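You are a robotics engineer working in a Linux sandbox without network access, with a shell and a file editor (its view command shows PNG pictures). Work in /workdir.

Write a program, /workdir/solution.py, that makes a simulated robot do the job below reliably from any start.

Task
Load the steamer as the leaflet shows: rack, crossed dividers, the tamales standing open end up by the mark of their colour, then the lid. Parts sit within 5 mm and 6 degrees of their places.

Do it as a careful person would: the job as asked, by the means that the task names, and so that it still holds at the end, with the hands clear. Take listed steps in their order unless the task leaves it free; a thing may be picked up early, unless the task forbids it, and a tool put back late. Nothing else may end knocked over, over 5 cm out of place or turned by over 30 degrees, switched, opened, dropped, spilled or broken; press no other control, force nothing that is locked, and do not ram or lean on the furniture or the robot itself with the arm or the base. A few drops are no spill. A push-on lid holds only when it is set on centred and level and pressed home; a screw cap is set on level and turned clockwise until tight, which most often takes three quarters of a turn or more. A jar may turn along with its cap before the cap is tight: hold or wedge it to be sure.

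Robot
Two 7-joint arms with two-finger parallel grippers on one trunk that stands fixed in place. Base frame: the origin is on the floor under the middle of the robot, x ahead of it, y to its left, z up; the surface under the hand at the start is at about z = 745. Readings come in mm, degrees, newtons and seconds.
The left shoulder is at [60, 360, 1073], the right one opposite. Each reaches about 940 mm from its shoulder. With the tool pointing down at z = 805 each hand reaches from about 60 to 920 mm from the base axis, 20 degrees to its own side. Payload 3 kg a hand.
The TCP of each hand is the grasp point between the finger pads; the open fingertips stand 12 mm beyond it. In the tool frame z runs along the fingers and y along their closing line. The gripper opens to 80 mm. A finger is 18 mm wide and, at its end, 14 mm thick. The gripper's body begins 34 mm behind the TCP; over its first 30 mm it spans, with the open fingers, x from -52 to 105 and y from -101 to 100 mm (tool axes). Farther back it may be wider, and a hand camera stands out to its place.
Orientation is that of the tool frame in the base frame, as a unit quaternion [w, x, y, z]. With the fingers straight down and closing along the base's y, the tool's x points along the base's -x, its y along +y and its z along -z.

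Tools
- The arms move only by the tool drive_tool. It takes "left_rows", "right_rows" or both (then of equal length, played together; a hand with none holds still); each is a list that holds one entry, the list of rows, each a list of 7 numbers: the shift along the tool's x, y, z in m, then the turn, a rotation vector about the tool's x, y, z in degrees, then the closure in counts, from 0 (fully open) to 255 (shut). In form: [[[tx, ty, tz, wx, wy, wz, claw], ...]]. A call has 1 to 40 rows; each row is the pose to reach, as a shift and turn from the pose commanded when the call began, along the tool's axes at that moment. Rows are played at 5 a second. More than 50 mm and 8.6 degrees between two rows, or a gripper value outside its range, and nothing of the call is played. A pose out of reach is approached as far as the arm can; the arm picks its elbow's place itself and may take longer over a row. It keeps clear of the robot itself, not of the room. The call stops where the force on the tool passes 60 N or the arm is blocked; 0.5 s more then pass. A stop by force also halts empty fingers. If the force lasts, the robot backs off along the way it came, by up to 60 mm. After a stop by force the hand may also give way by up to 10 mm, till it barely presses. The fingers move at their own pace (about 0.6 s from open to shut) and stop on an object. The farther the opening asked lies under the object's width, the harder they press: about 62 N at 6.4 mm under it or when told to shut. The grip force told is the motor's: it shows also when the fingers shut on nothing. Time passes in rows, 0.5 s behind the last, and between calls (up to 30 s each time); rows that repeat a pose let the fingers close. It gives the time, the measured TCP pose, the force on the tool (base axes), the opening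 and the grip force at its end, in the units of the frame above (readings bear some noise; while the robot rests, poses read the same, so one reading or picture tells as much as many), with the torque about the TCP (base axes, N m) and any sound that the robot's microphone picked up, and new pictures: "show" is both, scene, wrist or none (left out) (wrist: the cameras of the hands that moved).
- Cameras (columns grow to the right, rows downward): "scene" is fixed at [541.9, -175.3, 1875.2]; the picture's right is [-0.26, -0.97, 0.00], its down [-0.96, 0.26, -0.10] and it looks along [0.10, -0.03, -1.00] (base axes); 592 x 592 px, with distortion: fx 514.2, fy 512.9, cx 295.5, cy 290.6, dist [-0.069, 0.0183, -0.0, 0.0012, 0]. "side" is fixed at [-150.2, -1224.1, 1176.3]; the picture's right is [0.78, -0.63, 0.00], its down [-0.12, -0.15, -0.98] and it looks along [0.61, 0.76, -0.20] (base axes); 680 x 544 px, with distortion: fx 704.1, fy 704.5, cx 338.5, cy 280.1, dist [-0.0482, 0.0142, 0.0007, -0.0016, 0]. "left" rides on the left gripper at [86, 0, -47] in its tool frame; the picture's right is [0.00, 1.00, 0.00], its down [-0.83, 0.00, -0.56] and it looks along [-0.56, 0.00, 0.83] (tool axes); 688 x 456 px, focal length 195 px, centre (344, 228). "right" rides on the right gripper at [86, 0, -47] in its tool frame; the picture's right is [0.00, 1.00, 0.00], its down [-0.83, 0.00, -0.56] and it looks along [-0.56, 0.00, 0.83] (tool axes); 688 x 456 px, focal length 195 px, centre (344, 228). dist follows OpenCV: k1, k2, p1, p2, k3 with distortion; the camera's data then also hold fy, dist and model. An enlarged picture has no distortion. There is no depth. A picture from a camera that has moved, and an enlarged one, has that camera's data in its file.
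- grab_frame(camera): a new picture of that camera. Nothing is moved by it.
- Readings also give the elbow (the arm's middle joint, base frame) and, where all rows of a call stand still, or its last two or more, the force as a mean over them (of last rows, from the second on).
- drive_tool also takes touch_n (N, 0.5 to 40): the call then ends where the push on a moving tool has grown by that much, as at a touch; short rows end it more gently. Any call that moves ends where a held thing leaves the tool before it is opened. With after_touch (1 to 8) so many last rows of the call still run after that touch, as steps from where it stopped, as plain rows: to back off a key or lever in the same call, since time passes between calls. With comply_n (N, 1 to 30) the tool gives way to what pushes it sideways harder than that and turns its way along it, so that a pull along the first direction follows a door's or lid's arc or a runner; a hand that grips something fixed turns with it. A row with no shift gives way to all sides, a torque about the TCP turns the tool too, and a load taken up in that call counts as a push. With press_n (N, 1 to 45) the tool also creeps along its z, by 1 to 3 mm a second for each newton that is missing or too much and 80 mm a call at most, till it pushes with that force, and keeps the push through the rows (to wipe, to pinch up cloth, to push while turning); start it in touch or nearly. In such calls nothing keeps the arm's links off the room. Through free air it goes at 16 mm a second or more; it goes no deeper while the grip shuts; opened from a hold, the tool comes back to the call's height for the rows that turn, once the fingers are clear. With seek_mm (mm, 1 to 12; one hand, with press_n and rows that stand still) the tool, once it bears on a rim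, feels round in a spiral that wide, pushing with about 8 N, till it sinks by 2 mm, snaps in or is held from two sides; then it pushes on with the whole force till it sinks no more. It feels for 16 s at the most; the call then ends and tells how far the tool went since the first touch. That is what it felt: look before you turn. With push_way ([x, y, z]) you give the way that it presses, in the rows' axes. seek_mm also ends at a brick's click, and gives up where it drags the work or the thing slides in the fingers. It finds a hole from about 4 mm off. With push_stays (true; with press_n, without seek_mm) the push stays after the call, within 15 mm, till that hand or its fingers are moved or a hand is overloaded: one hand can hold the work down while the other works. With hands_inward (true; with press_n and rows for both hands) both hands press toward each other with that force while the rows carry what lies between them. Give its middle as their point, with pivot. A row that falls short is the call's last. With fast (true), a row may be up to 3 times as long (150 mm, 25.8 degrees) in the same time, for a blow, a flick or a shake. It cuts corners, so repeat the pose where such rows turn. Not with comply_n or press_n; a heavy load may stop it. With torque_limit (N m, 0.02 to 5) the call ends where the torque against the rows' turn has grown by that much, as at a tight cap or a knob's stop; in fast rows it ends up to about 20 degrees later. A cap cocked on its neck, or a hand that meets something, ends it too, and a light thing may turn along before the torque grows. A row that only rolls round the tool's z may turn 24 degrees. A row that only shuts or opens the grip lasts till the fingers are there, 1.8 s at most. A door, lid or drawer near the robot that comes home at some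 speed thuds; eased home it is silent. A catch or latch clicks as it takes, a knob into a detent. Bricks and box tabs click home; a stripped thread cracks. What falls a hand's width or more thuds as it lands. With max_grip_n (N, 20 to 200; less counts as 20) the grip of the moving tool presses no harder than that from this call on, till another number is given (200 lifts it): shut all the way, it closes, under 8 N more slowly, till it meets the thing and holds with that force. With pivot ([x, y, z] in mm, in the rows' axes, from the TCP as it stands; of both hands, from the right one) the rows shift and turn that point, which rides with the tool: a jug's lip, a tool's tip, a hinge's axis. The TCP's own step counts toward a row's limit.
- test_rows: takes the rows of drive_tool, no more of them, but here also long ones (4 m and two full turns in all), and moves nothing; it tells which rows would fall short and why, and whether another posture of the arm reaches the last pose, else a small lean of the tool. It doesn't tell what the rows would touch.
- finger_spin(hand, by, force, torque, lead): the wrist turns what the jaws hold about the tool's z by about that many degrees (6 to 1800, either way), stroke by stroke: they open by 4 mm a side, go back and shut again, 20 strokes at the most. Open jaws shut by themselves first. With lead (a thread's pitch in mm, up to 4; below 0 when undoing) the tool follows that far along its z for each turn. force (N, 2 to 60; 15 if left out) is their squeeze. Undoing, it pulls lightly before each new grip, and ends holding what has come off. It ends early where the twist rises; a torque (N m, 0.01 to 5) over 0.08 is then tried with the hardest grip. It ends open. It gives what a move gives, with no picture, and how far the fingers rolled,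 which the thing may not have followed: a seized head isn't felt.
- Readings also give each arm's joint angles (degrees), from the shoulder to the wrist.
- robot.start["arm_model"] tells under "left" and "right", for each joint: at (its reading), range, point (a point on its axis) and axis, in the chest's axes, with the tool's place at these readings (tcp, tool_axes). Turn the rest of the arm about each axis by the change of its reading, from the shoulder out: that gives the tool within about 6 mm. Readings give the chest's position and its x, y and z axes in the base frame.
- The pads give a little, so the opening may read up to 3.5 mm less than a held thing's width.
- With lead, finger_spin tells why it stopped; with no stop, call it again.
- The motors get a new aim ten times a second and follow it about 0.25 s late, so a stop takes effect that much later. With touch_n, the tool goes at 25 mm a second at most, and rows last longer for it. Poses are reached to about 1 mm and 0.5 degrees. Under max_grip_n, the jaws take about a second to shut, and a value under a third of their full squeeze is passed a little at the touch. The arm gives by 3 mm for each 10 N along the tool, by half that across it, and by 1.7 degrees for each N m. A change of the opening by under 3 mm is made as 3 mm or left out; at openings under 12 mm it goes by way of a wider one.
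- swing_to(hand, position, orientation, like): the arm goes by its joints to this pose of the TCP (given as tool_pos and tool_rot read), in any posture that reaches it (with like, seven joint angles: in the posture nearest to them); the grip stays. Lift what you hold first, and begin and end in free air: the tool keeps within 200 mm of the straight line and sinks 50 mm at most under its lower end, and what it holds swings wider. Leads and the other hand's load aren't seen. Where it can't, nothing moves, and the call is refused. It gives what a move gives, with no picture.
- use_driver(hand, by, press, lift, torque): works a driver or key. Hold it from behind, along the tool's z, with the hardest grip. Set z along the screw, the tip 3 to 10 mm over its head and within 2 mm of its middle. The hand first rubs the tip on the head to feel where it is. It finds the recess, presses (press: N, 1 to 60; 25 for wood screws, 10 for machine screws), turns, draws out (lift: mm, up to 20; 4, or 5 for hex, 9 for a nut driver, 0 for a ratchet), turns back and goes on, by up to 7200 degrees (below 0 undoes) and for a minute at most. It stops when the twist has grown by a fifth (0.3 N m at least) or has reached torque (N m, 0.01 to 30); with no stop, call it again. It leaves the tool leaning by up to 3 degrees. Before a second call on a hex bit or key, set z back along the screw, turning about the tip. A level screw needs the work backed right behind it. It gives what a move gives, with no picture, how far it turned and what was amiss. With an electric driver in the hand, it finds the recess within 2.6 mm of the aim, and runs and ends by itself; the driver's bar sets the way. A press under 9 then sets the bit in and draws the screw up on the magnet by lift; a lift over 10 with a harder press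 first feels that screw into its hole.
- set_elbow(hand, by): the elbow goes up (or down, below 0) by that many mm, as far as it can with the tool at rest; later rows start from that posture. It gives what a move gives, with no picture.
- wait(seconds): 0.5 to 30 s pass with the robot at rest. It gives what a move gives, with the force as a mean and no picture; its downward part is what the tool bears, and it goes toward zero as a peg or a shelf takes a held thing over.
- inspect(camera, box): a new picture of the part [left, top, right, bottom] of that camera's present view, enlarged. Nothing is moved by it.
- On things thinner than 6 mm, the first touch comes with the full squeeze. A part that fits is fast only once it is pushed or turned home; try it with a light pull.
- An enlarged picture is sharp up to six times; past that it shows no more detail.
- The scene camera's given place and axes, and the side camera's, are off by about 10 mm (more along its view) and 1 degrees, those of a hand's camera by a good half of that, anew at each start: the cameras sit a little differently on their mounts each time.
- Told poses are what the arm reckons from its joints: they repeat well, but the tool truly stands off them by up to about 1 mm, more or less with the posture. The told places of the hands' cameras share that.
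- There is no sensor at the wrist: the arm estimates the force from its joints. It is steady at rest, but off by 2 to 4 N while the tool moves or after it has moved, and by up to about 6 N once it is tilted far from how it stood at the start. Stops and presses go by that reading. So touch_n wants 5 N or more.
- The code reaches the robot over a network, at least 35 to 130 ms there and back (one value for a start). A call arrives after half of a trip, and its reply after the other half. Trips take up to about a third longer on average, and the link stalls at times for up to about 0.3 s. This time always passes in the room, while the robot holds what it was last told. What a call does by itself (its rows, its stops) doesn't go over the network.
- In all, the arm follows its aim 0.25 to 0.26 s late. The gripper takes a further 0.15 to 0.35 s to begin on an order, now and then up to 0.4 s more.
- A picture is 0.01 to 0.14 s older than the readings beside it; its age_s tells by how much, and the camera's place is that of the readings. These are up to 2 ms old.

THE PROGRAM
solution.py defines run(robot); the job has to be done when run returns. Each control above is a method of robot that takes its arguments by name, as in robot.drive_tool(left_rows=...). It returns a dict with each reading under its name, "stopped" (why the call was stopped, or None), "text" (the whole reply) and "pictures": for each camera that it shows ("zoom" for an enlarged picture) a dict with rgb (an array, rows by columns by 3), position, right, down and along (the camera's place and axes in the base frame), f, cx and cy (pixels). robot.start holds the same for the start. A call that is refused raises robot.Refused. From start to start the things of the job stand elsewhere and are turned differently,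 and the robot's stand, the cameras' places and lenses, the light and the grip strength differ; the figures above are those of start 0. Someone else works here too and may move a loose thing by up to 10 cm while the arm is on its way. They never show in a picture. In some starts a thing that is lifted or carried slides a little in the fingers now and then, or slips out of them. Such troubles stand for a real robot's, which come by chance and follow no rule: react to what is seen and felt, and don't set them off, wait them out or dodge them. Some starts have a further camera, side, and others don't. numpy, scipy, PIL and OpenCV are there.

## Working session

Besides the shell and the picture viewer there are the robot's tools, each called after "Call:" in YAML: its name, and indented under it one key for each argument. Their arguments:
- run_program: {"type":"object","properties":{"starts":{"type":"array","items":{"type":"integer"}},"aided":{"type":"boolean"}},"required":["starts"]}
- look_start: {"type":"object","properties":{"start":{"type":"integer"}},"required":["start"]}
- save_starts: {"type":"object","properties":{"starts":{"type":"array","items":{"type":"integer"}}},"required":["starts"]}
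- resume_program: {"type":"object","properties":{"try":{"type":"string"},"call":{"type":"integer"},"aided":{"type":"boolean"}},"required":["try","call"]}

Start 0 reads:
time_s: 0.0
left_tool_pos: [472.0, 114.0, 1155.0]
left_tool_rot: [0.001, 0.0, 1.0, 0.001]
left_wrist_force: [0.0, 0.0, 0.0]
left_moment: [0.0, 0.0, 0.0]
left_gripper_width: 80.0
left_finger_force: 0.1
left_joint angles: [22.1, -14.7, 7.9, 122.1, 2.0, 72.4, 29.2]
left_elbow: [54.8, 350.0, 1399.0]
right_tool_pos: [543.2, -389.8, 1109.3]
right_tool_rot: [0.0, 0.0, 1.0, 0.0]
right_wrist_force: [0.0, 0.0, 0.0]
right_moment: [0.0, 0.0, 0.0]
right_gripper_width: 80.0
right_finger_force: 0.0
right_joint angles: [-3.1, -12.5, -0.3, 126.8, -0.1, 65.7, -3.4]
right_elbow: [72.0, -361.1, 1398.8]
chest position: [0.0, -0.0, 1073.1]
chest axes: [[1.0, -0.0002, 0.0], [0.0002, 1.0, 0.0], [0.0, 0.0, 1.0]]
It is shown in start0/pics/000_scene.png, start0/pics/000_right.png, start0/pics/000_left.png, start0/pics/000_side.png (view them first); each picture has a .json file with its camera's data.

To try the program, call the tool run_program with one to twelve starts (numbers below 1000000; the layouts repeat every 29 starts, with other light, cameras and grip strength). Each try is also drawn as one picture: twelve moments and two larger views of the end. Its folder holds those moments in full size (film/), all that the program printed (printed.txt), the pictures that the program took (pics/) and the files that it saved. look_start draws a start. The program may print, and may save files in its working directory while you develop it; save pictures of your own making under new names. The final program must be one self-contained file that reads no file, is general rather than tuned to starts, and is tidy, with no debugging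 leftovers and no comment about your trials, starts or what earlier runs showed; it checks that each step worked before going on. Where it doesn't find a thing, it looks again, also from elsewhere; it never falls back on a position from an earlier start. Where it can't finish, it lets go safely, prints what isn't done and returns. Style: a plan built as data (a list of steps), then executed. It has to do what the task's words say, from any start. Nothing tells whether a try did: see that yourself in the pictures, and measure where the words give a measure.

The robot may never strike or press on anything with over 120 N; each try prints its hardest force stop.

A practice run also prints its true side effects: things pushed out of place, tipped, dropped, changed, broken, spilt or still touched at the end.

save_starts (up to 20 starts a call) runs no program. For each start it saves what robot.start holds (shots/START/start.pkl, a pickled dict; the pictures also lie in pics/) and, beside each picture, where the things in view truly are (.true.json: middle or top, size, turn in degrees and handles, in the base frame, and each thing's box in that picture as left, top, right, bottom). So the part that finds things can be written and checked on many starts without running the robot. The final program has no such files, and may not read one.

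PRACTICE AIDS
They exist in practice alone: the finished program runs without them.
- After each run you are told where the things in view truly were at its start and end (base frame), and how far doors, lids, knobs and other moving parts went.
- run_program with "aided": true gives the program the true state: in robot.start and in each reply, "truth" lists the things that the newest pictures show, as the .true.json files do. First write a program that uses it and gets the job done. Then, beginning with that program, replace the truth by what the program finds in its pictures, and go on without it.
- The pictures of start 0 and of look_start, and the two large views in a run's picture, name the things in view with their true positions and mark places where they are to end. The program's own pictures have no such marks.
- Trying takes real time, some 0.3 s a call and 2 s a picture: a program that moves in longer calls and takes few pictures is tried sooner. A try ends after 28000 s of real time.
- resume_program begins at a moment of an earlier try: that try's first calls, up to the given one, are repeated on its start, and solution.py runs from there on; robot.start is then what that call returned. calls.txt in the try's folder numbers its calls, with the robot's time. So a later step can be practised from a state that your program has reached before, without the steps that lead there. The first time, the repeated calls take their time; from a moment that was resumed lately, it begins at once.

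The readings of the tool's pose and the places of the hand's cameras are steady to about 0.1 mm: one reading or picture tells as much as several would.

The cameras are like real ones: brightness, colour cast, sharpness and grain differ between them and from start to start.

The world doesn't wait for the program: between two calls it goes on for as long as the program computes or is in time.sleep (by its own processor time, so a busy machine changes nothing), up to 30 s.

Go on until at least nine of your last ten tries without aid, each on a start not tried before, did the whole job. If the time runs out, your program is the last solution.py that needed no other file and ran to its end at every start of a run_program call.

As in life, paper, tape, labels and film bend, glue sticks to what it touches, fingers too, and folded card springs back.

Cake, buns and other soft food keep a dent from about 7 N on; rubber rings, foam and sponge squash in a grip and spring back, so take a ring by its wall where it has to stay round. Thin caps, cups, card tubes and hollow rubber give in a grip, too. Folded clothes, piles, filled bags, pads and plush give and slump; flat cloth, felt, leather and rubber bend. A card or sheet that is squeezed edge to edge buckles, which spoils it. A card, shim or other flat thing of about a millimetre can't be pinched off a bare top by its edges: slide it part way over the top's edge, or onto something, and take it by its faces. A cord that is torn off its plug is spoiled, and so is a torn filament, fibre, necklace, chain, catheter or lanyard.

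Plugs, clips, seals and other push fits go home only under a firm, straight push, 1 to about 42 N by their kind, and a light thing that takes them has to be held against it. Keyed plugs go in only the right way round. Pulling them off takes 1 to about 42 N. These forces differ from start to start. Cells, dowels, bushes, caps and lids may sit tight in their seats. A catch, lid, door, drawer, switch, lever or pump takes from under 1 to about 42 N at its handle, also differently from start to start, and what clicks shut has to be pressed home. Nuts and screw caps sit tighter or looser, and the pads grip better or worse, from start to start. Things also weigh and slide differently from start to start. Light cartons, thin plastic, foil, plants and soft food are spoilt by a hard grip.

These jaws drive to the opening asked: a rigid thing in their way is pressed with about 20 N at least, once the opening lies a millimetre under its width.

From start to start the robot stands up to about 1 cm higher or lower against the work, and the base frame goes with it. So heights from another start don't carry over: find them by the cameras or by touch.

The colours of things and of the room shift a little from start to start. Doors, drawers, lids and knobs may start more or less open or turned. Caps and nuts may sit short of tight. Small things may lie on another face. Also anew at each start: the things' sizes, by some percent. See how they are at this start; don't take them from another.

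```bash
cd /workdir; ls -laR . | head -50; cat start0/pics/*.json; nproc; free -g; python3 -V
```

```text
.:
total 16
drwxr-xr-x  4 agent agent 4096 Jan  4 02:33 .
drwxr-xr-x 22 root  root  4096 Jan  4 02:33 ..
drwxr-xr-x  2 agent agent 4096 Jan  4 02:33 pics
drwxr-xr-x  3 agent agent 4096 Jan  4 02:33 start0

./pics:
total 8
drwxr-xr-x 2 agent agent 4096 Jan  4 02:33 .
drwxr-xr-x 4 agent agent 4096 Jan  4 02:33 ..

./start0:
total 12
drwxr-xr-x 3 agent agent 4096 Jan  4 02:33 .
drwxr-xr-x 4 agent agent 4096 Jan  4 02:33 ..
drwxr-xr-x 2 agent agent 4096 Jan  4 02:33 pics

./start0/pics:
total 1932
drwxr-xr-x 2 agent agent   4096 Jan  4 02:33 .
drwxr-xr-x 3 agent agent   4096 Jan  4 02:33 ..
-rw-r--r-- 1 agent agent    194 Jan  1  1970 000_left.json
-rw-r--r-- 1 agent agent 448913 Jan  1  1970 000_left.png
-rw-r--r-- 1 agent agent    191 Jan  1  1970 000_right.json
-rw-r--r-- 1 agent agent 505329 Jan  1  1970 000_right.png
-rw-r--r-- 1 agent agent    273 Jan  1  1970 000_scene.json
-rw-r--r-- 1 agent agent 498710 Jan  1  1970 000_scene.png
-rw-r--r-- 1 agent agent    278 Jan  1  1970 000_side.json
-rw-r--r-- 1 agent agent 492931 Jan  1  1970 000_side.png
{"position": [385.6, 113.3, 1201.5], "right": [-0.0002, 1.0, 0.0028], "down": [0.8272, -0.0013, 0.5619], "along": [0.5619, 0.0023, -0.8272], "f": 194.9, "cx": 344.0, "cy": 228.0, "age_s": 0.088}{"position": [456.7, -390.4, 1155.7], "right": [-0.0004, 1.0, 0.0006], "down": [0.8282, 0.0, 0.5604], "along": [0.5604, 0.0007, -0.8282], "f": 194.9, "cx": 344.0, "cy": 228.0, "age_s": 0.089}{"position": [541.9, -175.3, 1875.2], "right": [-0.2579, -0.9662, 0.0], "down": [-0.9614, 0.2566, -0.0993], "along": [0.0959, -0.0256, -0.9951], "f": 514.2, "cx": 295.5, "cy": 290.6, "fy": 512.9, "dist": [-0.069, 0.0183, -0.0, 0.0012, 0], "model":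 "radial", "age_s": 0.099}{"position": [-150.2, -1224.1, 1176.3], "right": [0.7796, -0.6262, 0.0], "down": [-0.1224, -0.1524, -0.9807], "along": [0.6141, 0.7646, -0.1954], "f": 704.1, "cx": 338.5, "cy": 280.1, "fy": 704.5, "dist": [-0.0482, 0.0142, 0.0007, -0.0016, 0], "model": "radial", "age_s": 0.076}2
               total        used        free      shared  buff/cache   available
Mem:               3           0           3           0           0           3
Swap:              0           0           0
Python 3.13.15
```

View /workdir/start0/pics/000_scene.png

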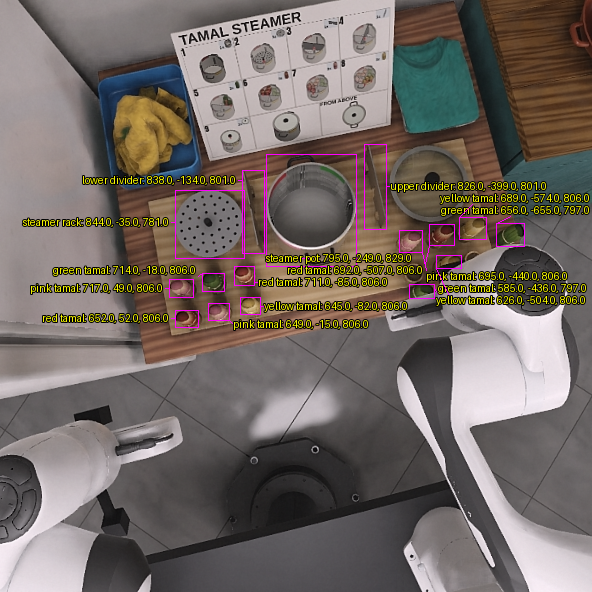

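View /workdir/start0/pics/000_right.png

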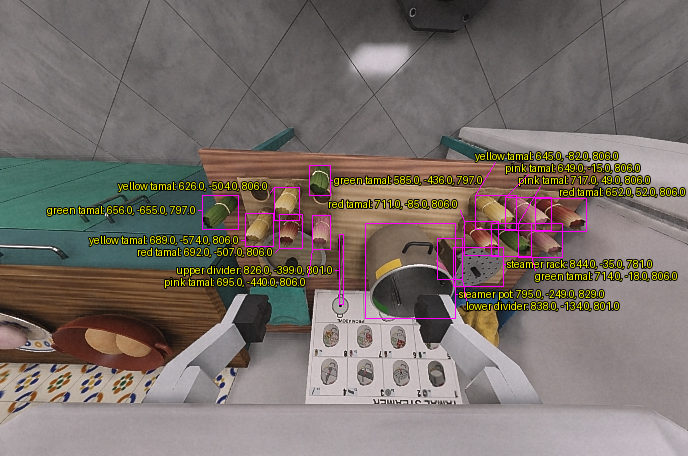

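View /workdir/start0/pics/000_left.png

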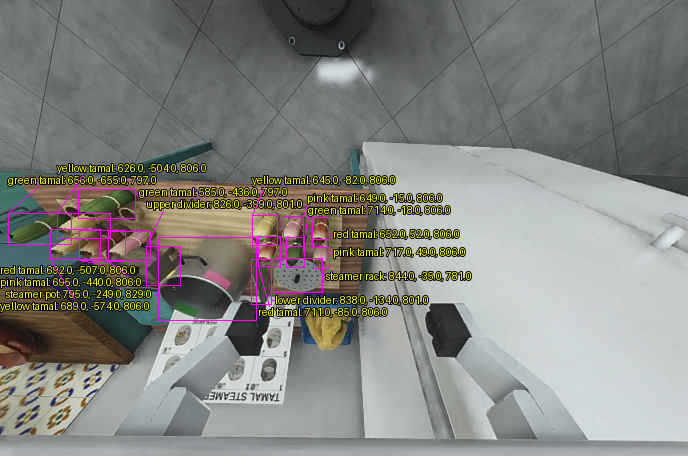

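View /workdir/start0/pics/000_side.png

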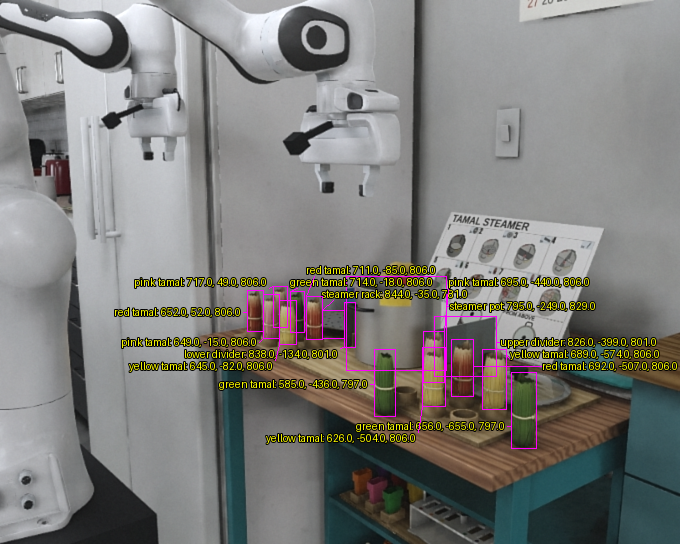

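Call:
save_starts:
  starts: [0,1,2,3,4,5,6,7,8,9,10,11,12,13,14]

```text
shots/0: start.pkl, pics/000_scene.true.json, pics/000_right.true.json, pics/000_left.true.json, pics/000_side.true.json
shots/1: start.pkl, pics/000_scene.true.json, pics/000_right.true.json, pics/000_left.true.json, pics/000_side.true.json
shots/2: start.pkl, pics/000_scene.true.json, pics/000_right.true.json, pics/000_left.true.json, pics/000_side.true.json
shots/3: start.pkl, pics/000_scene.true.json, pics/000_right.true.json, pics/000_left.true.json, pics/000_side.true.json
shots/4: start.pkl, pics/000_scene.true.json, pics/000_right.true.json, pics/000_left.true.json, pics/000_side.true.json
shots/5: start.pkl, pics/000_scene.true.json, pics/000_right.true.json, pics/000_left.true.json, pics/000_side.true.json
shots/6: start.pkl, pics/000_scene.true.json, pics/000_right.true.json, pics/000_left.true.json, pics/000_side.true.json
shots/7: start.pkl, pics/000_scene.true.json, pics/000_right.true.json, pics/000_left.true.json, pics/000_side.true.json
shots/8: start.pkl, pics/000_scene.true.json, pics/000_right.true.json, pics/000_left.true.json, pics/000_side.true.json
shots/9: start.pkl, pics/000_scene.true.json, pics/000_right.true.json, pics/000_left.true.json, pics/000_side.true.json
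shots/10: start.pkl, pics/000_scene.true.json, pics/000_right.true.json, pics/000_left.true.json, pics/000_side.true.json
shots/11: start.pkl, pics/000_scene.true.json, pics/000_right.true.json, pics/000_left.true.json, pics/000_side.true.json
shots/12: start.pkl, pics/000_scene.true.json, pics/000_right.true.json, pics/000_left.true.json, pics/000_side.true.json
shots/13: start.pkl, pics/000_scene.true.json, pics/000_right.true.json, pics/000_left.true.json, pics/000_side.true.json
shots/14: start.pkl, pics/000_scene.true.json, pics/000_right.true.json, pics/000_left.true.json, pics/000_side.true.json
```

Call:
save_starts:
  starts: [15,16,17,18,19,20,21,22,23,24,25,26,27,28]

```text
shots/15: start.pkl, pics/000_scene.true.json, pics/000_right.true.json, pics/000_left.true.json, pics/000_side.true.json
shots/16: start.pkl, pics/000_scene.true.json, pics/000_right.true.json, pics/000_left.true.json, pics/000_side.true.json
shots/17: start.pkl, pics/000_scene.true.json, pics/000_right.true.json, pics/000_left.true.json, pics/000_side.true.json
shots/18: start.pkl, pics/000_scene.true.json, pics/000_right.true.json, pics/000_left.true.json, pics/000_side.true.json
shots/19: start.pkl, pics/000_scene.true.json, pics/000_right.true.json, pics/000_left.true.json, pics/000_side.true.json
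shots/20: start.pkl, pics/000_scene.true.json, pics/000_right.true.json, pics/000_left.true.json, pics/000_side.true.json
shots/21: start.pkl, pics/000_scene.true.json, pics/000_right.true.json, pics/000_left.true.json, pics/000_side.true.json
shots/22: start.pkl, pics/000_scene.true.json, pics/000_right.true.json, pics/000_left.true.json, pics/000_side.true.json
shots/23: start.pkl, pics/000_scene.true.json, pics/000_right.true.json, pics/000_left.true.json, pics/000_side.true.json
shots/24: start.pkl, pics/000_scene.true.json, pics/000_right.true.json, pics/000_left.true.json, pics/000_side.true.json
shots/25: start.pkl, pics/000_scene.true.json, pics/000_right.true.json, pics/000_left.true.json, pics/000_side.true.json
shots/26: start.pkl, pics/000_scene.true.json, pics/000_right.true.json, pics/000_left.true.json, pics/000_side.true.json
shots/27: start.pkl, pics/000_scene.true.json, pics/000_right.true.json, pics/000_left.true.json, pics/000_side.true.json
shots/28: start.pkl, pics/000_scene.true.json, pics/000_right.true.json, pics/000_left.true.json, pics/000_side.true.json
```

```bash
cd /workdir; ls shots/0/pics; cat shots/0/pics/000_scene.true.json; echo; python3 -c "
import pickle
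d=pickle.load(open('shots/0/start.pkl','rb'))
for k,v in d.items():
    if k=='pictures':
        for c,p in v.items(): print(c,{a:(b if a!='rgb' else b.shape) for a,b in p.items()})
    else: print(k,v)
"
```

```text
000_left.json
000_left.png
000_left.true.json
000_right.json
000_right.png
000_right.true.json
000_scene.json
000_scene.png
000_scene.true.json
000_side.json
000_side.png
000_side.true.json
{"time_s": 0.0, "things": [{"name": "steamer pot", "centre": [795.0, -249.0, 829.0], "size": [171.0, 233.0, 150.0], "yaw": -93.0, "tilt": 0, "foot_top_z": [755.0, 904.0], "box": [266, 154, 356, 266]}, {"name": "steamer rack", "centre": [844.0, -35.0, 781.0], "size": [150.0, 150.0, 52.0], "yaw": 1.0, "tilt": 0, "foot_top_z": [755.0, 807.0], "box": [175, 190, 244, 258]}, {"name": "lower divider", "centre": [838.0, -134.0, 801.0], "size": [162.0, 2.0, 93.0], "yaw": -3.0, "tilt": 2, "foot_top_z": [755.0, 848.0], "box": [242, 170, 264, 253]}, {"name": "upper divider", "centre": [826.0, -399.0, 801.0], "size": [162.0, 2.0, 93.0], "yaw": -3.0, "tilt": 2, "foot_top_z": [755.0, 848.0], "box": [364, 144, 386, 229]}, {"name": "green tamal", "centre": [656.0, -655.0, 797.0], "size": [33.0, 33.0, 103.0], "yaw": 2.0, "tilt": 0, "foot_top_z": [745.0, 848.0], "box": [496, 223, 524, 246]}, {"name": "green tamal", "centre": [585.0, -436.0, 797.0], "size": [33.0, 33.0, 103.0], "yaw": 61.0, "tilt": 0, "foot_top_z": [745.0, 848.0], "box": [409, 284, 434, 298]}, {"name": "green tamal", "centre": [714.0, -18.0, 806.0], "size": [33.0, 33.0, 103.0], "yaw": -93.0, "tilt": 0, "foot_top_z": [755.0, 858.0], "box": [202, 273, 224, 291]}, {"name": "red tamal", "centre": [692.0, -507.0, 806.0], "size": [33.0, 33.0, 103.0], "yaw": -93.0, "tilt": 0, "foot_top_z": [755.0, 858.0], "box": [429, 224, 454, 245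]}, {"name": "red tamal", "centre": [711.0, -85.0, 806.0], "size": [33.0, 33.0, 103.0], "yaw": -93.0, "tilt": 0, "foot_top_z": [755.0, 858.0], "box": [234, 266, 254, 285]}, {"name": "red tamal", "centre": [652.0, 52.0, 806.0], "size": [33.0, 33.0, 103.0], "yaw": -93.0, "tilt": 0, "foot_top_z": [755.0, 858.0], "box": [175, 310, 198, 327]}, {"name": "pink tamal", "centre": [695.0, -440.0, 806.0], "size": [33.0, 33.0, 103.0], "yaw": -93.0, "tilt": 0, "foot_top_z": [755.0, 858.0], "box": [399, 230, 422, 252]}, {"name": "pink tamal", "centre": [717.0, 49.0, 806.0], "size": [33.0, 33.0, 103.0], "yaw": -93.0, "tilt": 0, "foot_top_z": [755.0, 858.0], "box": [169, 279, 193, 297]}, {"name": "pink tamal", "centre": [649.0, -15.0, 806.0], "size": [33.0, 33.0, 103.0], "yaw": -93.0, "tilt": 0, "foot_top_z": [755.0, 858.0], "box": [208, 303, 229, 320]}, {"name": "yellow tamal", "centre": [689.0, -574.0, 806.0], "size": [33.0, 33.0, 103.0], "yaw": -93.0, "tilt": 0, "foot_top_z": [755.0, 858.0], "box": [459, 217, 486, 239]}, {"name": "yellow tamal", "centre": [626.0, -504.0, 806.0], "size": [33.0, 33.0, 103.0], "yaw": -93.0, "tilt": 0, "foot_top_z": [755.0, 858.0], "box": [436, 255, 461, 268]}, {"name": "yellow tamal", "centre": [645.0, -82.0, 806.0], "size": [33.0, 33.0, 103.0], "yaw": -93.0, "tilt": 0, "foot_top_z": [755.0, 858.0], "box": [240, 297, 260, 314]}]}
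stopped None
text time_s: 0.0
left_tool_pos: [472.0, 114.0, 1155.0]
left_tool_rot: [0.001, 0.0, 1.0, 0.001]
left_wrist_force: [0.0, 0.0, 0.0]
left_moment: [0.0, 0.0, 0.0]
left_gripper_width: 80.0
left_finger_force: 0.1
left_joint angles: [22.1, -14.7, 7.9, 122.1, 2.0, 72.4, 29.2]
left_elbow: [54.8, 350.0, 1399.0]
right_tool_pos: [543.2, -389.8, 1109.3]
right_tool_rot: [0.0, 0.0, 1.0, 0.0]
right_wrist_force: [0.0, 0.0, 0.0]
right_moment: [0.0, 0.0, 0.0]
right_gripper_width: 80.0
right_finger_force: 0.0
right_joint angles: [-3.1, -12.5, -0.3, 126.8, -0.1, 65.7, -3.4]
right_elbow: [72.0, -361.1, 1398.8]
chest position: [0.0, -0.0, 1073.1]
chest axes: [[1.0, -0.0002, 0.0], [0.0002, 1.0, 0.0], [0.0, 0.0, 1.0]]
time_s 0.0
left_tool_pos [472.0, 114.0, 1155.0]
left_tool_rot [0.001, 0.0, 1.0, 0.001]
left_wrist_force [0.0, 0.0, 0.0]
left_moment [0.0, 0.0, 0.0]
left_gripper_width 80.0
left_finger_force 0.1
left_joint angles [22.1, -14.7, 7.9, 122.1, 2.0, 72.4, 29.2]
left_elbow [54.8, 350.0, 1399.0]
right_tool_pos [543.2, -389.8, 1109.3]
right_tool_rot [0.0, 0.0, 1.0, 0.0]
right_wrist_force [0.0, 0.0, 0.0]
right_moment [0.0, 0.0, 0.0]
right_gripper_width 80.0
right_finger_force 0.0
right_joint angles [-3.1, -12.5, -0.3, 126.8, -0.1, 65.7, -3.4]
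right_elbow [72.0, -361.1, 1398.8]
chest position [0.0, -0.0, 1073.1]
chest axes [[1.0, -0.0002, 0.0], [0.0002, 1.0, 0.0], [0.0, 0.0, 1.0]]
scene {'position': array([ 541.9, -175.3, 1875.2]), 'right': array([-0.2579, -0.9662,  0.    ]), 'down': array([-0.9614,  0.2566, -0.0993]), 'along': array([ 0.0959, -0.0256, -0.9951]), 'f': 514.2, 'cx': 295.5, 'cy': 290.6, 'fy': 512.9, 'dist': array([-0.069 ,  0.0183, -0.    ,  0.0012,  0.    ]), 'model': 'radial', 'age_s': 0.099, 'rgb': (592, 592, 3)}
right {'position': array([ 456.7, -390.4, 1155.7]), 'right': array([-4.e-04,  1.e+00,  6.e-04]), 'down': array([0.8282, 0.    , 0.5604]), 'along': array([ 5.604e-01,  7.000e-04, -8.282e-01]), 'f': 194.9, 'cx': 344.0, 'cy': 228.0, 'age_s': 0.089, 'rgb': (456, 688, 3)}
left {'position': array([ 385.6,  113.3, 1201.5]), 'right': array([-2.0e-04,  1.0e+00,  2.8e-03]), 'down': array([ 0.8272, -0.0013,  0.5619]), 'along': array([ 0.5619,  0.0023, -0.8272]), 'f': 194.9, 'cx': 344.0, 'cy': 228.0, 'age_s': 0.088, 'rgb': (456, 688, 3)}
side {'position': array([ -150.2, -1224.1,  1176.3]), 'right': array([ 0.7796, -0.6262,  0.    ]), 'down': array([-0.1224, -0.1524, -0.9807]), 'along': array([ 0.6141,  0.7646, -0.1954]), 'f': 704.1, 'cx': 338.5, 'cy': 280.1, 'fy': 704.5, 'dist': array([-0.0482,  0.0142,  0.0007, -0.0016,  0.    ]), 'model': 'radial', 'age_s': 0.076, 'rgb': (544, 680, 3)}
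arm_model {'left': {'at': [22.13, -14.68, 7.91, 122.14, 1.95, 72.39, 29.19], 'range': [[-164.0, 164.0], [-99.0, 99.0], [-164.0, 164.0], [6.0, 174.0], [-164.0, 164.0], [-33.0, 179.0], [-209.0, 119.0]], 'point': [[60.0, 360.0, 0.0], [60.0, 360.0, 0.0], [-14.2, 390.2, 305.7], [54.8, 349.9, 326.4], [394.8, 156.8, 289.0], [394.8, 156.8, 289.0], [471.7, 114.1, 182.0]], 'axis': [[0.0, 0.0, -1.0], [0.3767, 0.9263, 0.0], [0.2347, -0.0955, -0.9674], [0.4964, 0.8674, 0.0349], [-0.8326, 0.4643, 0.3021], [0.4877, 0.873, 0.0024], [-0.0015, -0.0019, 1.0]], 'slides': [False, False, False, False, False, False, False], 'tcp': [471.9, 114.3, 82.0], 'tool_axes': [[-1.0, 0.0, -0.0015], [0.0, 1.0, 0.0019], [0.0015, 0.0019, -1.0]]}, 'right': {'at': [-3.15, -12.46, -0.34, 126.79, -0.12, 65.7, -3.44], 'range': [[-164.0, 164.0], [-99.0, 99.0], [-164.0, 164.0], [6.0, 174.0], [-164.0, 164.0], [-33.0, 179.0], [-209.0, 119.0]], 'point': [[60.0, -360.0, 0.0], [60.0, -360.0, 0.0], [-8.1, -356.3, 308.6], [72.3, -361.2, 326.4], [455.5, -384.3, 243.3], [455.5, -384.3, 243.3], [543.3, -389.7, 136.3]], 'axis': [[0.0, 0.0, 1.0], [0.0549, 0.9985, 0.0], [-0.2155, 0.0118, 0.9764], [0.0607, 0.9982, 0.0013], [0.9095, -0.0547, -0.412], [0.0598, 0.9982, -0.0005], [-0.0005, -0.0005, -1.0]], 'slides': [False, False, False, False, False, False, False], 'tcp': [543.2, -389.7, 36.3], 'tool_axes': [[-1.0, -0.0002, 0.0005], [-0.0002, 1.0, -0.0005], [-0.0005, -0.0005, -1.0]]}}
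```

```bash
cd /workdir; cat > mont.py <<'E'
import sys,cv2,numpy as np
def mont(files,out,cols,w=None):
    ims=[cv2.imread(f) for f in files]
    if w: ims=[cv2.resize(i,(w,int(i.shape[0]*w/i.shape[1])),interpolation=cv2.INTER_AREA if w<i.shape[1] else cv2.INTER_CUBIC) for i in ims]
    H=max(i.shape[0] for i in ims);W=max(i.shape[1] for i in ims)
    rows=(len(ims)+cols-1)//cols
    M=np.zeros((rows*H,cols*W,3),np.uint8)
    for k,i in enumerate(ims):
        M[k//cols*H:k//cols*H+i.shape[0],k%cols*W:k%cols*W+i.shape[1]]=i
    cv2.imwrite(out,M)
if __name__=='__main__':
    mont(sys.argv[4:],sys.argv[1],int(sys.argv[2]),int(sys.argv[3]))
E
mkdir -p v; python3 mont.py v/a.png 3 592 shots/{0,1,2,3,4,5}/pics/000_scene.png
python3 - <<'E'
import json,pickle,glob
for s in range(29):
    T={}
    for f in glob.glob(f'/workdir/shots/{s}/pics/*.true.json'):
        for t in json.load(open(f))['things']:
            T[(t['name'],tuple(t.get('centre',t.get('top'))))]=t
    d=pickle.load(open(f'/workdir/shots/{s}/start.pkl','rb'))
    print(s,len(T),d['left_tool_pos'],d['right_tool_pos'],d['pictures']['scene']['position'],list(d['pictures']))
    for k,t in T.items():
        if 'tamal' not in k[0]: print('   ',k[0][:12],[int(x) for x in k[1]],[int(x) for x in t['size']],t['yaw'],t['tilt'],t['foot_top_z'],end=';')
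    print()
    print('    tam',[t['size'] for k,t in T.items() if 'tamal' in k[0]][0],' '.join(f"{k[0][0]}{int(k[1][0])},{int(k[1][1])},{int(t['foot_top_z'][0])}{'T' if t['tilt']>3 else ''}" for k,t in T.items() if 'tamal' in k[0]))
E
```

```text
0 16 [472.0, 114.0, 1155.0] [543.2, -389.8, 1109.3] [ 541.9 -175.3 1875.2] ['scene', 'right', 'left', 'side']
    steamer pot [795, -249, 829] [171, 233, 150] -93.0 0 [755.0, 904.0];    steamer rack [844, -35, 781] [150, 150, 52] 1.0 0 [755.0, 807.0];    lower divide [838, -134, 801] [162, 2, 93] -3.0 2 [755.0, 848.0];    upper divide [826, -399, 801] [162, 2, 93] -3.0 2 [755.0, 848.0];
    tam [33.0, 33.0, 103.0] g656,-655,745 g585,-436,745 g714,-18,755 r692,-507,755 r711,-85,755 r652,52,755 p695,-440,755 p717,49,755 p649,-15,755 y689,-574,755 y626,-504,755 y645,-82,755
1 16 [573.5, 209.7, 1060.9] [570.6, -268.0, 1079.7] [ 563.2 -201.2 1858.2] ['scene', 'right', 'left', 'side']
    steamer pot [741, -203, 832] [172, 234, 150] 88.0 0 [756.0, 907.0];    steamer rack [887, 56, 783] [150, 150, 53] -95.0 0 [756.0, 809.0];    lower divide [871, -67, 803] [163, 2, 94] -5.0 2 [756.0, 850.0];    upper divide [848, -333, 803] [163, 2, 94] -5.0 2 [756.0, 850.0];
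    tam [33.0, 33.0, 103.0] g664,-525,756 g649,-362,756 g752,55,756 r709,-435,756 r746,-12,756 r692,129,756 p715,-368,756 p764,221,741T p686,61,756 y715,-586,747 y643,-430,756 y680,-6,756
2 16 [546.9, 223.7, 1055.1] [618.1, -276.1, 1135.3] [ 758.3  -54.  1852.3] ['scene', 'right', 'left', 'side']
    steamer pot [769, -107, 832] [177, 241, 155] -83.0 0 [755.0, 910.0];    steamer rack [827, 163, 782] [155, 155, 54] -89.0 0 [755.0, 809.0];    lower divide [825, 36, 803] [167, 2, 97] 1.0 2 [755.0, 852.0];    upper divide [832, -238, 803] [167, 2, 97] 1.0 2 [755.0, 852.0];
    tam [34.0, 34.0, 106.0] g678,-478,755 g632,-291,755 g689,147,755 r702,-359,755 r691,78,755 r620,215,755 p700,-290,755 p671,252,755 p621,146,755 y703,-429,755 y634,-361,755 y623,76,755
3 16 [484.6, 225.8, 1150.2] [533.1, -227.8, 1091.6] [ 535.9 -177.2 1823.1] ['scene', 'right', 'left', 'side']
    steamer pot [720, -81, 840] [176, 239, 154] -94.0 0 [763.0, 917.0];    steamer rack [826, 174, 790] [154, 154, 54] -91.0 0 [763.0, 817.0];    lower divide [819, 48, 811] [166, 2, 96] -1.0 2 [763.0, 859.0];    upper divide [815, -225, 811] [166, 2, 96] -1.0 2 [763.0, 859.0];
    tam [34.0, 34.0, 106.0] g612,-408,763 g614,-270,763 g688,163,763 r681,-340,763 r687,94,763 r622,233,763 p682,-271,763 p724,310,753 p621,164,763 y706,-441,763 y613,-339,763 y620,95,763
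4 16 [642.1, 254.7, 1086.8] [495.3, -231.8, 1147.7] [ 465.  -215.3 1814.9] ['scene', 'right', 'left', 'side']
    steamer pot [747, -141, 837] [170, 232, 149] -98.0 0 [763.0, 912.0];    steamer rack [870, 124, 789] [149, 149, 52] -96.0 0 [763.0, 815.0];    lower divide [852, 4, 809] [161, 2, 93] -6.0 2 [763.0, 856.0];    upper divide [824, -259, 809] [161, 2, 93] -6.0 2 [763.0, 856.0];
    tam [33.0, 33.0, 102.0] g633,-504,754 g627,-284,763 g737,127,763 r684,-357,763 r730,60,763 r679,200,763 p692,-291,763 p770,272,754 p672,134,763 y727,-515,754 y620,-350,763 y665,67,763
5 16 [567.2, 155.1, 1101.9] [501.8, -252.8, 1161.4] [ 496.7 -216.1 1810.7] ['scene', 'right', 'left', 'side']
    steamer pot [796, -179, 837] [173, 236, 151] -96.0 0 [762.0, 913.0];    steamer rack [897, 72, 788] [151, 151, 53] -96.0 0 [762.0, 815.0];    lower divide [880, -51, 809] [164, 2, 95] -6.0 2 [762.0, 856.0];    upper divide [853, -318, 809] [164, 2, 95] -6.0 2 [762.0, 856.0];
    tam [33.0, 33.0, 104.0] g638,-526,762 g653,-346,762 g761,73,762 r712,-420,762 r754,5,762 r702,147,762 p719,-352,762 p829,217,752 p695,79,762 y706,-488,762 y647,-414,762 y688,12,762
6 16 [409.2, 260.6, 1114.5] [560.3, -232.8, 1132.4] [ 547.8  150.9 1815.4] ['scene', 'right', 'left', 'side']
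    steamer pot [692, -63, 836] [180, 246, 158] 85.0 0 [757.0, 914.0];    steamer rack [851, 188, 784] [158, 158, 55] -93.0 0 [757.0, 812.0];    lower divide [839, 59, 806] [171, 2, 99] -3.0 2 [757.0, 855.0];    upper divide [823, -221, 806] [171, 2, 99] -3.0 2 [757.0, 855.0];
    tam [34.0, 34.0, 108.0] g608,-400,757 g616,-258,757 g709,183,757 r681,-333,757 r705,112,757 r644,257,757 p685,-262,757 p799,299,757 p640,186,757 y677,-404,757 y612,-329,757 y636,116,757
7 16 [542.1, 267.2, 1145.4] [661.3, -193.6, 1109.6] [ 996.9  -81.3 2177.1] ['scene', 'right', 'left', 'side']
    steamer pot [773, -39, 828] [182, 248, 160] -90.0 0 [748.0, 907.0];    steamer rack [852, 235, 776] [160, 160, 56] -90.0 0 [748.0, 804.0];    lower divide [847, 104, 798] [172, 2, 100] 0.0 2 [748.0, 848.0];    upper divide [849, -182, 798] [172, 2, 100] 0.0 2 [748.0, 848.0];
    tam [35.0, 35.0, 110.0] g672,-401,748 g642,-229,748 g709,222,748 r712,-301,748 r710,150,748 r639,293,748 p712,-229,748 p707,334,748 p639,221,748 y766,-425,748 y642,-301,748 y640,150,748
8 16 [510.1, 235.0, 1067.3] [550.7, -280.4, 1148.0] [ 547.5 -271.  1829.6] ['scene', 'right', 'left', 'side']
    steamer pot [761, -111, 840] [178, 243, 156] -87.0 0 [762.0, 918.0];    steamer rack [826, 161, 790] [156, 156, 55] -87.0 0 [762.0, 817.0];    lower divide [827, 33, 811] [169, 2, 97] 3.0 2 [762.0, 860.0];    upper divide [841, -244, 811] [169, 2, 97] 3.0 2 [762.0, 860.0];
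    tam [34.0, 34.0, 107.0] g649,-442,762 g641,-302,762 g687,141,762 r713,-369,762 r691,71,762 r615,208,762 p710,-299,762 p679,258,762 p619,138,762 y688,-466,762 y645,-372,762 y623,67,762
9 16 [465.5, 135.6, 1072.8] [521.0, -328.1, 1144.3] [ 518.8 -348.4 1834.8] ['scene', 'right', 'left', 'side']
    steamer pot [780, -277, 832] [178, 243, 156] 71.0 0 [754.0, 910.0];    steamer rack [835, -5, 781] [156, 156, 55] -95.0 0 [754.0, 809.0];    lower divide [819, -132, 803] [168, 2, 97] -5.0 2 [754.0, 851.0];    upper divide [794, -408, 803] [168, 2, 97] -5.0 2 [754.0, 851.0];
    tam [34.0, 34.0, 107.0] g598,-611,754 g588,-438,754 g695,-6,754 r650,-514,754 r689,-76,754 r633,70,754 p656,-444,754 p782,100,754 p627,0,754 y644,-584,754 y582,-508,754 y621,-70,754
10 16 [522.1, 208.5, 1118.5] [513.4, -131.2, 1155.9] [ 523.1  -90.2 1871.5] ['scene', 'right', 'left', 'side']
    steamer pot [765, -79, 841] [180, 245, 158] -93.0 0 [762.0, 920.0];    steamer rack [856, 188, 790] [158, 158, 55] -93.0 0 [762.0, 817.0];    lower divide [845, 59, 812] [170, 2, 98] -3.0 2 [762.0, 861.0];    upper divide [832, -221, 812] [170, 2, 98] -3.0 2 [762.0, 861.0];
    tam [34.0, 34.0, 108.0] g643,-448,762 g625,-260,762 g715,182,762 r691,-334,762 r712,111,762 r649,256,762 p694,-263,762 p764,341,749T p646,185,762 y718,-484,752 y622,-331,762 y643,114,762
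11 16 [438.1, 207.4, 1143.9] [615.0, -299.9, 1096.4] [ 700.2  -46.3 1890.7] ['scene', 'right', 'left', 'side']
    steamer pot [740, -136, 837] [176, 239, 154] -93.0 0 [760.0, 914.0];    steamer rack [821, 131, 787] [154, 154, 54] 159.0 0 [760.0, 814.0];    lower divide [819, -2, 808] [166, 2, 96] -3.0 2 [760.0, 856.0];    upper divide [806, -274, 808] [166, 2, 96] -3.0 2 [760.0, 856.0];
    tam [34.0, 34.0, 106.0] g640,-498,760 g604,-312,760 g692,118,760 r668,-384,760 r689,49,760 r629,190,760 p671,-315,760 p683,226,760 p625,121,760 y765,-531,751 y601,-381,760 y622,52,760
12 16 [492.0, 343.9, 1157.3] [593.5, -135.7, 1138.2] [ 536.1  197.9 1825.1] ['scene', 'right', 'left', 'side']
    steamer pot [762, 10, 839] [176, 240, 154] -87.0 0 [762.0, 915.0];    steamer rack [823, 278, 789] [154, 154, 54] -87.0 0 [762.0, 815.0];    lower divide [826, 152, 810] [166, 2, 96] 3.0 2 [762.0, 858.0];    upper divide [843, -121, 810] [166, 2, 96] 3.0 2 [762.0, 858.0];
    tam [34.0, 34.0, 106.0] g659,-395,752 g646,-180,762 g687,258,762 r717,-245,762 r691,188,762 r616,323,762 p713,-176,762 p655,397,752 p620,254,762 y721,-314,762 y650,-249,762 y624,184,762
13 16 [596.6, 133.6, 1069.2] [481.8, -257.9, 1141.6] [ 509.3 -246.2 1801.7] ['scene', 'right', 'left', 'side']
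    steamer pot [778, -200, 824] [170, 232, 149] -91.0 0 [750.0, 899.0];    steamer rack [857, 54, 776] [149, 149, 52] -91.0 0 [750.0, 802.0];    lower divide [850, -68, 796] [161, 2, 93] -1.0 2 [750.0, 843.0];    upper divide [845, -332, 796] [161, 2, 93] -1.0 2 [750.0, 843.0];
    tam [33.0, 33.0, 102.0] g658,-558,750 g651,-375,750 g724,45,750 r715,-443,750 r723,-22,750 r660,113,750 p716,-376,750 p747,191,740 p659,46,750 y714,-510,750 y650,-442,750 y658,-21,750
14 16 [540.5, 221.1, 1089.7] [619.0, -265.1, 1142.4] [ 558.4 -400.  1857.2] ['scene', 'right', 'left', 'side']
    steamer pot [809, -189, 843] [180, 245, 157] -92.0 0 [764.0, 921.0];    steamer rack [888, 64, 791] [157, 157, 55] -94.0 0 [764.0, 819.0];    lower divide [874, -65, 813] [170, 2, 98] -4.0 2 [764.0, 862.0];    upper divide [853, -343, 813] [170, 2, 98] -4.0 2 [764.0, 862.0];
    tam [34.0, 34.0, 108.0] g657,-598,754 g645,-377,764 g747,62,764 r709,-453,764 r742,-9,764 r683,137,764 p714,-382,764 p752,132,764 p678,67,764 y704,-523,764 y640,-448,764 y673,-4,764
15 16 [654.7, 157.1, 1062.4] [455.4, -251.0, 1097.7] [ 601.4 -468.9 1782.7] ['scene', 'right', 'left', 'side']
    steamer pot [795, -178, 841] [178, 242, 156] -93.0 0 [763.0, 919.0];    steamer rack [888, 85, 791] [156, 156, 54] -93.0 0 [763.0, 818.0];    lower divide [876, -43, 812] [168, 2, 97] -3.0 2 [763.0, 861.0];    upper divide [860, -318, 812] [168, 2, 97] -3.0 2 [763.0, 861.0];
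    tam [34.0, 34.0, 107.0] g675,-525,763 g656,-355,763 g748,80,763 r720,-429,763 r744,10,763 r684,154,763 p724,-359,763 p758,224,754 p680,84,763 y716,-499,763 y652,-425,763 y676,14,763
16 16 [541.0, 155.0, 1089.3] [582.2, -292.8, 1122.9] [ 531.7 -319.8 1855.3] ['scene', 'right', 'left', 'side']
    steamer pot [777, -157, 832] [175, 239, 153] 94.0 0 [755.0, 908.0];    steamer rack [857, 90, 782] [153, 153, 54] -91.0 0 [755.0, 809.0];    lower divide [850, -36, 803] [166, 2, 96] -1.0 2 [755.0, 851.0];    upper divide [843, -308, 803] [166, 2, 96] -1.0 2 [755.0, 851.0];
    tam [34.0, 34.0, 105.0] g635,-575,745 g643,-351,755 g720,81,755 r709,-421,755 r719,12,755 r655,151,755 p710,-352,755 p800,242,741T p653,82,755 y699,-536,755 y642,-420,755 y652,13,755
17 16 [600.1, 172.9, 1093.4] [483.8, -210.7, 1093.5] [ 494.9 -248.8 1841.7] ['scene', 'right', 'left', 'side']
    steamer pot [752, -172, 831] [181, 247, 158] -91.0 0 [751.0, 910.0];    steamer rack [835, 99, 779] [158, 158, 55] -91.0 0 [751.0, 807.0];    lower divide [828, -31, 801] [171, 2, 99] -1.0 2 [751.0, 850.0];    upper divide [824, -312, 801] [171, 2, 99] -1.0 2 [751.0, 850.0];
    tam [35.0, 35.0, 109.0] g616,-501,751 g618,-358,751 g693,89,751 r686,-430,751 r692,17,751 r625,161,751 p687,-359,751 p791,194,751 p624,89,751 y682,-543,751 y617,-429,751 y623,18,751
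18 16 [432.5, 219.8, 1104.7] [646.3, -183.9, 1147.8] [ 804.1 -211.  1869.1] ['scene', 'right', 'left', 'side']
    steamer pot [742, -76, 844] [182, 248, 159] -87.0 0 [764.0, 924.0];    steamer rack [836, 207, 792] [159, 159, 56] -85.0 0 [764.0, 820.0];    lower divide [842, 76, 814] [172, 2, 100] 5.0 2 [764.0, 864.0];    upper divide [865, -206, 814] [172, 2, 100] 5.0 2 [764.0, 864.0];
    tam [35.0, 35.0, 110.0] g726,-488,754 g662,-272,764 g695,182,764 r738,-338,764 r701,111,764 r620,248,764 p732,-267,764 p713,345,749T p626,177,764 y840,-449,764 y668,-344,764 y632,105,764
19 16 [562.1, 297.8, 1069.6] [645.8, -203.5, 1114.7] [ 883.7  -10.  2182.4] ['scene', 'right', 'left', 'side']
    steamer pot [748, -19, 836] [172, 235, 151] -84.0 0 [761.0, 911.0];    steamer rack [794, 247, 787] [151, 151, 53] -84.0 0 [761.0, 813.0];    lower divide [803, 124, 808] [163, 2, 94] 6.0 2 [761.0, 855.0];    upper divide [832, -142, 808] [163, 2, 94] 6.0 2 [761.0, 855.0];
    tam [33.0, 33.0, 104.0] g658,-345,761 g599,-219,751 g661,220,761 r716,-271,761 r669,153,761 r588,280,761 p708,-203,761 p666,330,761 p596,213,761 y729,-388,761 y650,-278,761 y603,145,761
20 16 [422.3, 238.9, 1136.4] [611.7, -277.9, 1039.7] [ 785.6 -169.5 1811.5] ['scene', 'right', 'left', 'side']
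    steamer pot [748, -91, 825] [169, 231, 148] -85.0 0 [750.0, 899.0];    steamer rack [800, 169, 776] [148, 148, 52] -85.0 0 [750.0, 802.0];    lower divide [806, 48, 797] [160, 2, 93] 5.0 2 [750.0, 843.0];    upper divide [828, -214, 797] [160, 2, 93] 5.0 2 [750.0, 843.0];
    tam [32.0, 32.0, 102.0] g652,-409,750 g640,-276,750 g670,146,750 r711,-337,750 r675,80,750 r599,207,750 p705,-271,750 p670,295,741 p605,140,750 y716,-404,750 y646,-343,750 y611,74,750
21 16 [539.4, 118.0, 1095.4] [488.0, -202.9, 1072.7] [ 215.4 -404.8 2102.8] ['scene', 'right', 'left', 'side']
    steamer pot [753, -180, 828] [169, 230, 148] -91.0 0 [754.0, 902.0];    steamer rack [832, 73, 780] [148, 148, 52] -91.0 0 [754.0, 806.0];    lower divide [825, -48, 800] [160, 2, 92] -1.0 2 [754.0, 847.0];    upper divide [820, -311, 800] [160, 2, 92] -1.0 2 [754.0, 847.0];
    tam [32.0, 32.0, 102.0] g624,-486,754 g627,-353,754 g700,64,754 r690,-421,754 r698,-3,754 r592,128,745 p691,-354,754 p701,130,754 p635,65,754 y689,-487,754 y625,-419,754 y634,-2,754
22 16 [467.5, 127.3, 1114.2] [549.6, -389.0, 1089.0] [ 423.  -533.1 1826.4] ['scene', 'right', 'left', 'side']
    steamer pot [749, -278, 834] [173, 236, 151] -93.0 0 [758.0, 909.0];    steamer rack [840, -23, 784] [151, 151, 53] -93.0 0 [758.0, 811.0];    lower divide [828, -147, 805] [164, 2, 95] -3.0 2 [758.0, 853.0];    upper divide [812, -415, 805] [164, 2, 95] -3.0 2 [758.0, 853.0];
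    tam [33.0, 33.0, 104.0] g615,-674,748 g568,-461,748 g705,-27,758 r675,-522,758 r701,-95,758 r642,45,758 p679,-454,758 p714,86,758 p638,-23,758 y674,-636,758 y609,-518,758 y634,-91,758
23 16 [466.4, 230.1, 1046.5] [505.8, -178.5, 1070.0] [ 536.7 -124.8 1831.1] ['scene', 'right', 'left', 'side']
    steamer pot [812, -148, 829] [177, 241, 155] 92.0 0 [751.0, 906.0];    steamer rack [833, 102, 779] [155, 155, 54] -94.0 0 [751.0, 806.0];    lower divide [820, -24, 800] [167, 2, 97] -4.0 2 [751.0, 848.0];    upper divide [802, -298, 800] [167, 2, 97] -4.0 2 [751.0, 848.0];
    tam [34.0, 34.0, 106.0] g593,-522,751 g598,-333,751 g695,99,751 r661,-406,751 r690,29,751 r632,173,751 p666,-337,751 p752,238,742 p627,103,751 y657,-476,751 y594,-402,751 y623,34,751
24 16 [544.8, 235.1, 1096.8] [590.4, -225.5, 1149.5] [ 870.5 -313.4 1844.7] ['scene', 'right', 'left', 'side']
    steamer pot [765, -111, 836] [171, 233, 149] -89.0 0 [761.0, 910.0];    steamer rack [836, 147, 787] [149, 149, 52] -89.0 0 [761.0, 813.0];    lower divide [833, 24, 808] [161, 2, 93] 1.0 2 [761.0, 854.0];    upper divide [837, -241, 808] [161, 2, 93] 1.0 2 [761.0, 854.0];
    tam [33.0, 33.0, 103.0] g726,-509,752 g643,-290,761 g702,133,761 r710,-356,761 r703,66,761 r636,199,761 p709,-289,761 p770,299,744T p637,132,761 y711,-423,761 y644,-357,761 y638,65,761
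25 16 [589.4, 238.0, 1094.1] [511.9, -244.4, 1143.9] [ 483.9 -290.  1848.9] ['scene', 'right', 'left', 'side']
    steamer pot [759, -104, 831] [179, 243, 156] -94.0 0 [753.0, 910.0];    steamer rack [856, 159, 781] [156, 156, 55] -94.0 0 [753.0, 808.0];    lower divide [842, 31, 802] [169, 2, 98] -4.0 2 [753.0, 851.0];    upper divide [823, -246, 802] [169, 2, 98] -4.0 2 [753.0, 851.0];
    tam [34.0, 34.0, 107.0] g629,-461,753 g617,-280,753 g716,156,753 r680,-355,753 r711,86,753 r652,231,753 p685,-285,753 p720,226,753 p647,160,753 y741,-503,744 y612,-350,753 y642,90,753
26 16 [420.8, 241.2, 1095.9] [541.1, -162.3, 1066.5] [ 515.7   93.1 1825.9] ['scene', 'right', 'left', 'side']
    steamer pot [766, -35, 821] [170, 232, 149] -87.0 0 [747.0, 896.0];    steamer rack [827, 225, 773] [149, 149, 52] -87.0 0 [747.0, 799.0];    lower divide [829, 102, 793] [161, 2, 93] 3.0 2 [747.0, 840.0];    upper divide [843, -161, 793] [161, 2, 93] 3.0 2 [747.0, 840.0];
    tam [33.0, 33.0, 102.0] g659,-351,747 g652,-218,747 g695,205,747 r720,-281,747 r698,139,747 r626,269,747 p717,-214,747 p691,272,747 p630,202,747 y722,-423,738 y655,-285,747 y633,135,747
27 16 [462.0, 147.9, 1136.1] [562.2, -272.1, 1134.8] [ 747.   -99.1 1849.7] ['scene', 'right', 'left', 'side']
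    steamer pot [782, -190, 826] [183, 249, 160] -94.0 0 [746.0, 906.0];    steamer rack [883, 78, 774] [160, 160, 56] -94.0 0 [746.0, 802.0];    lower divide [868, -52, 796] [173, 2, 100] -4.0 2 [746.0, 846.0];    upper divide [845, -335, 796] [173, 2, 100] -4.0 2 [746.0, 846.0];
    tam [35.0, 35.0, 110.0] g627,-555,746 g634,-369,746 g739,76,746 r698,-446,746 r734,4,746 r675,153,746 p704,-374,746 p796,191,746 p669,82,746 y693,-518,746 y629,-441,746 y664,10,746
28 16 [626.3, 221.8, 1132.7] [532.2, -227.3, 1055.1] [ 258.2 -308.5 2146.8] ['scene', 'right', 'left', 'side']
    steamer pot [735, -138, 822] [172, 234, 150] -97.0 0 [746.0, 897.0];    steamer rack [839, 110, 773] [150, 150, 53] -97.0 0 [746.0, 799.0];    lower divide [820, -12, 793] [163, 2, 94] -7.0 2 [746.0, 840.0];    upper divide [789, -277, 793] [163, 2, 94] -7.0 2 [746.0, 840.0];
    tam [33.0, 33.0, 103.0] g594,-518,737 g590,-300,746 g704,114,746 r647,-375,746 r697,47,746 r647,189,746 p655,-308,746 p794,269,731T p639,121,746 y671,-536,737 y582,-368,746 y631,54,746
```

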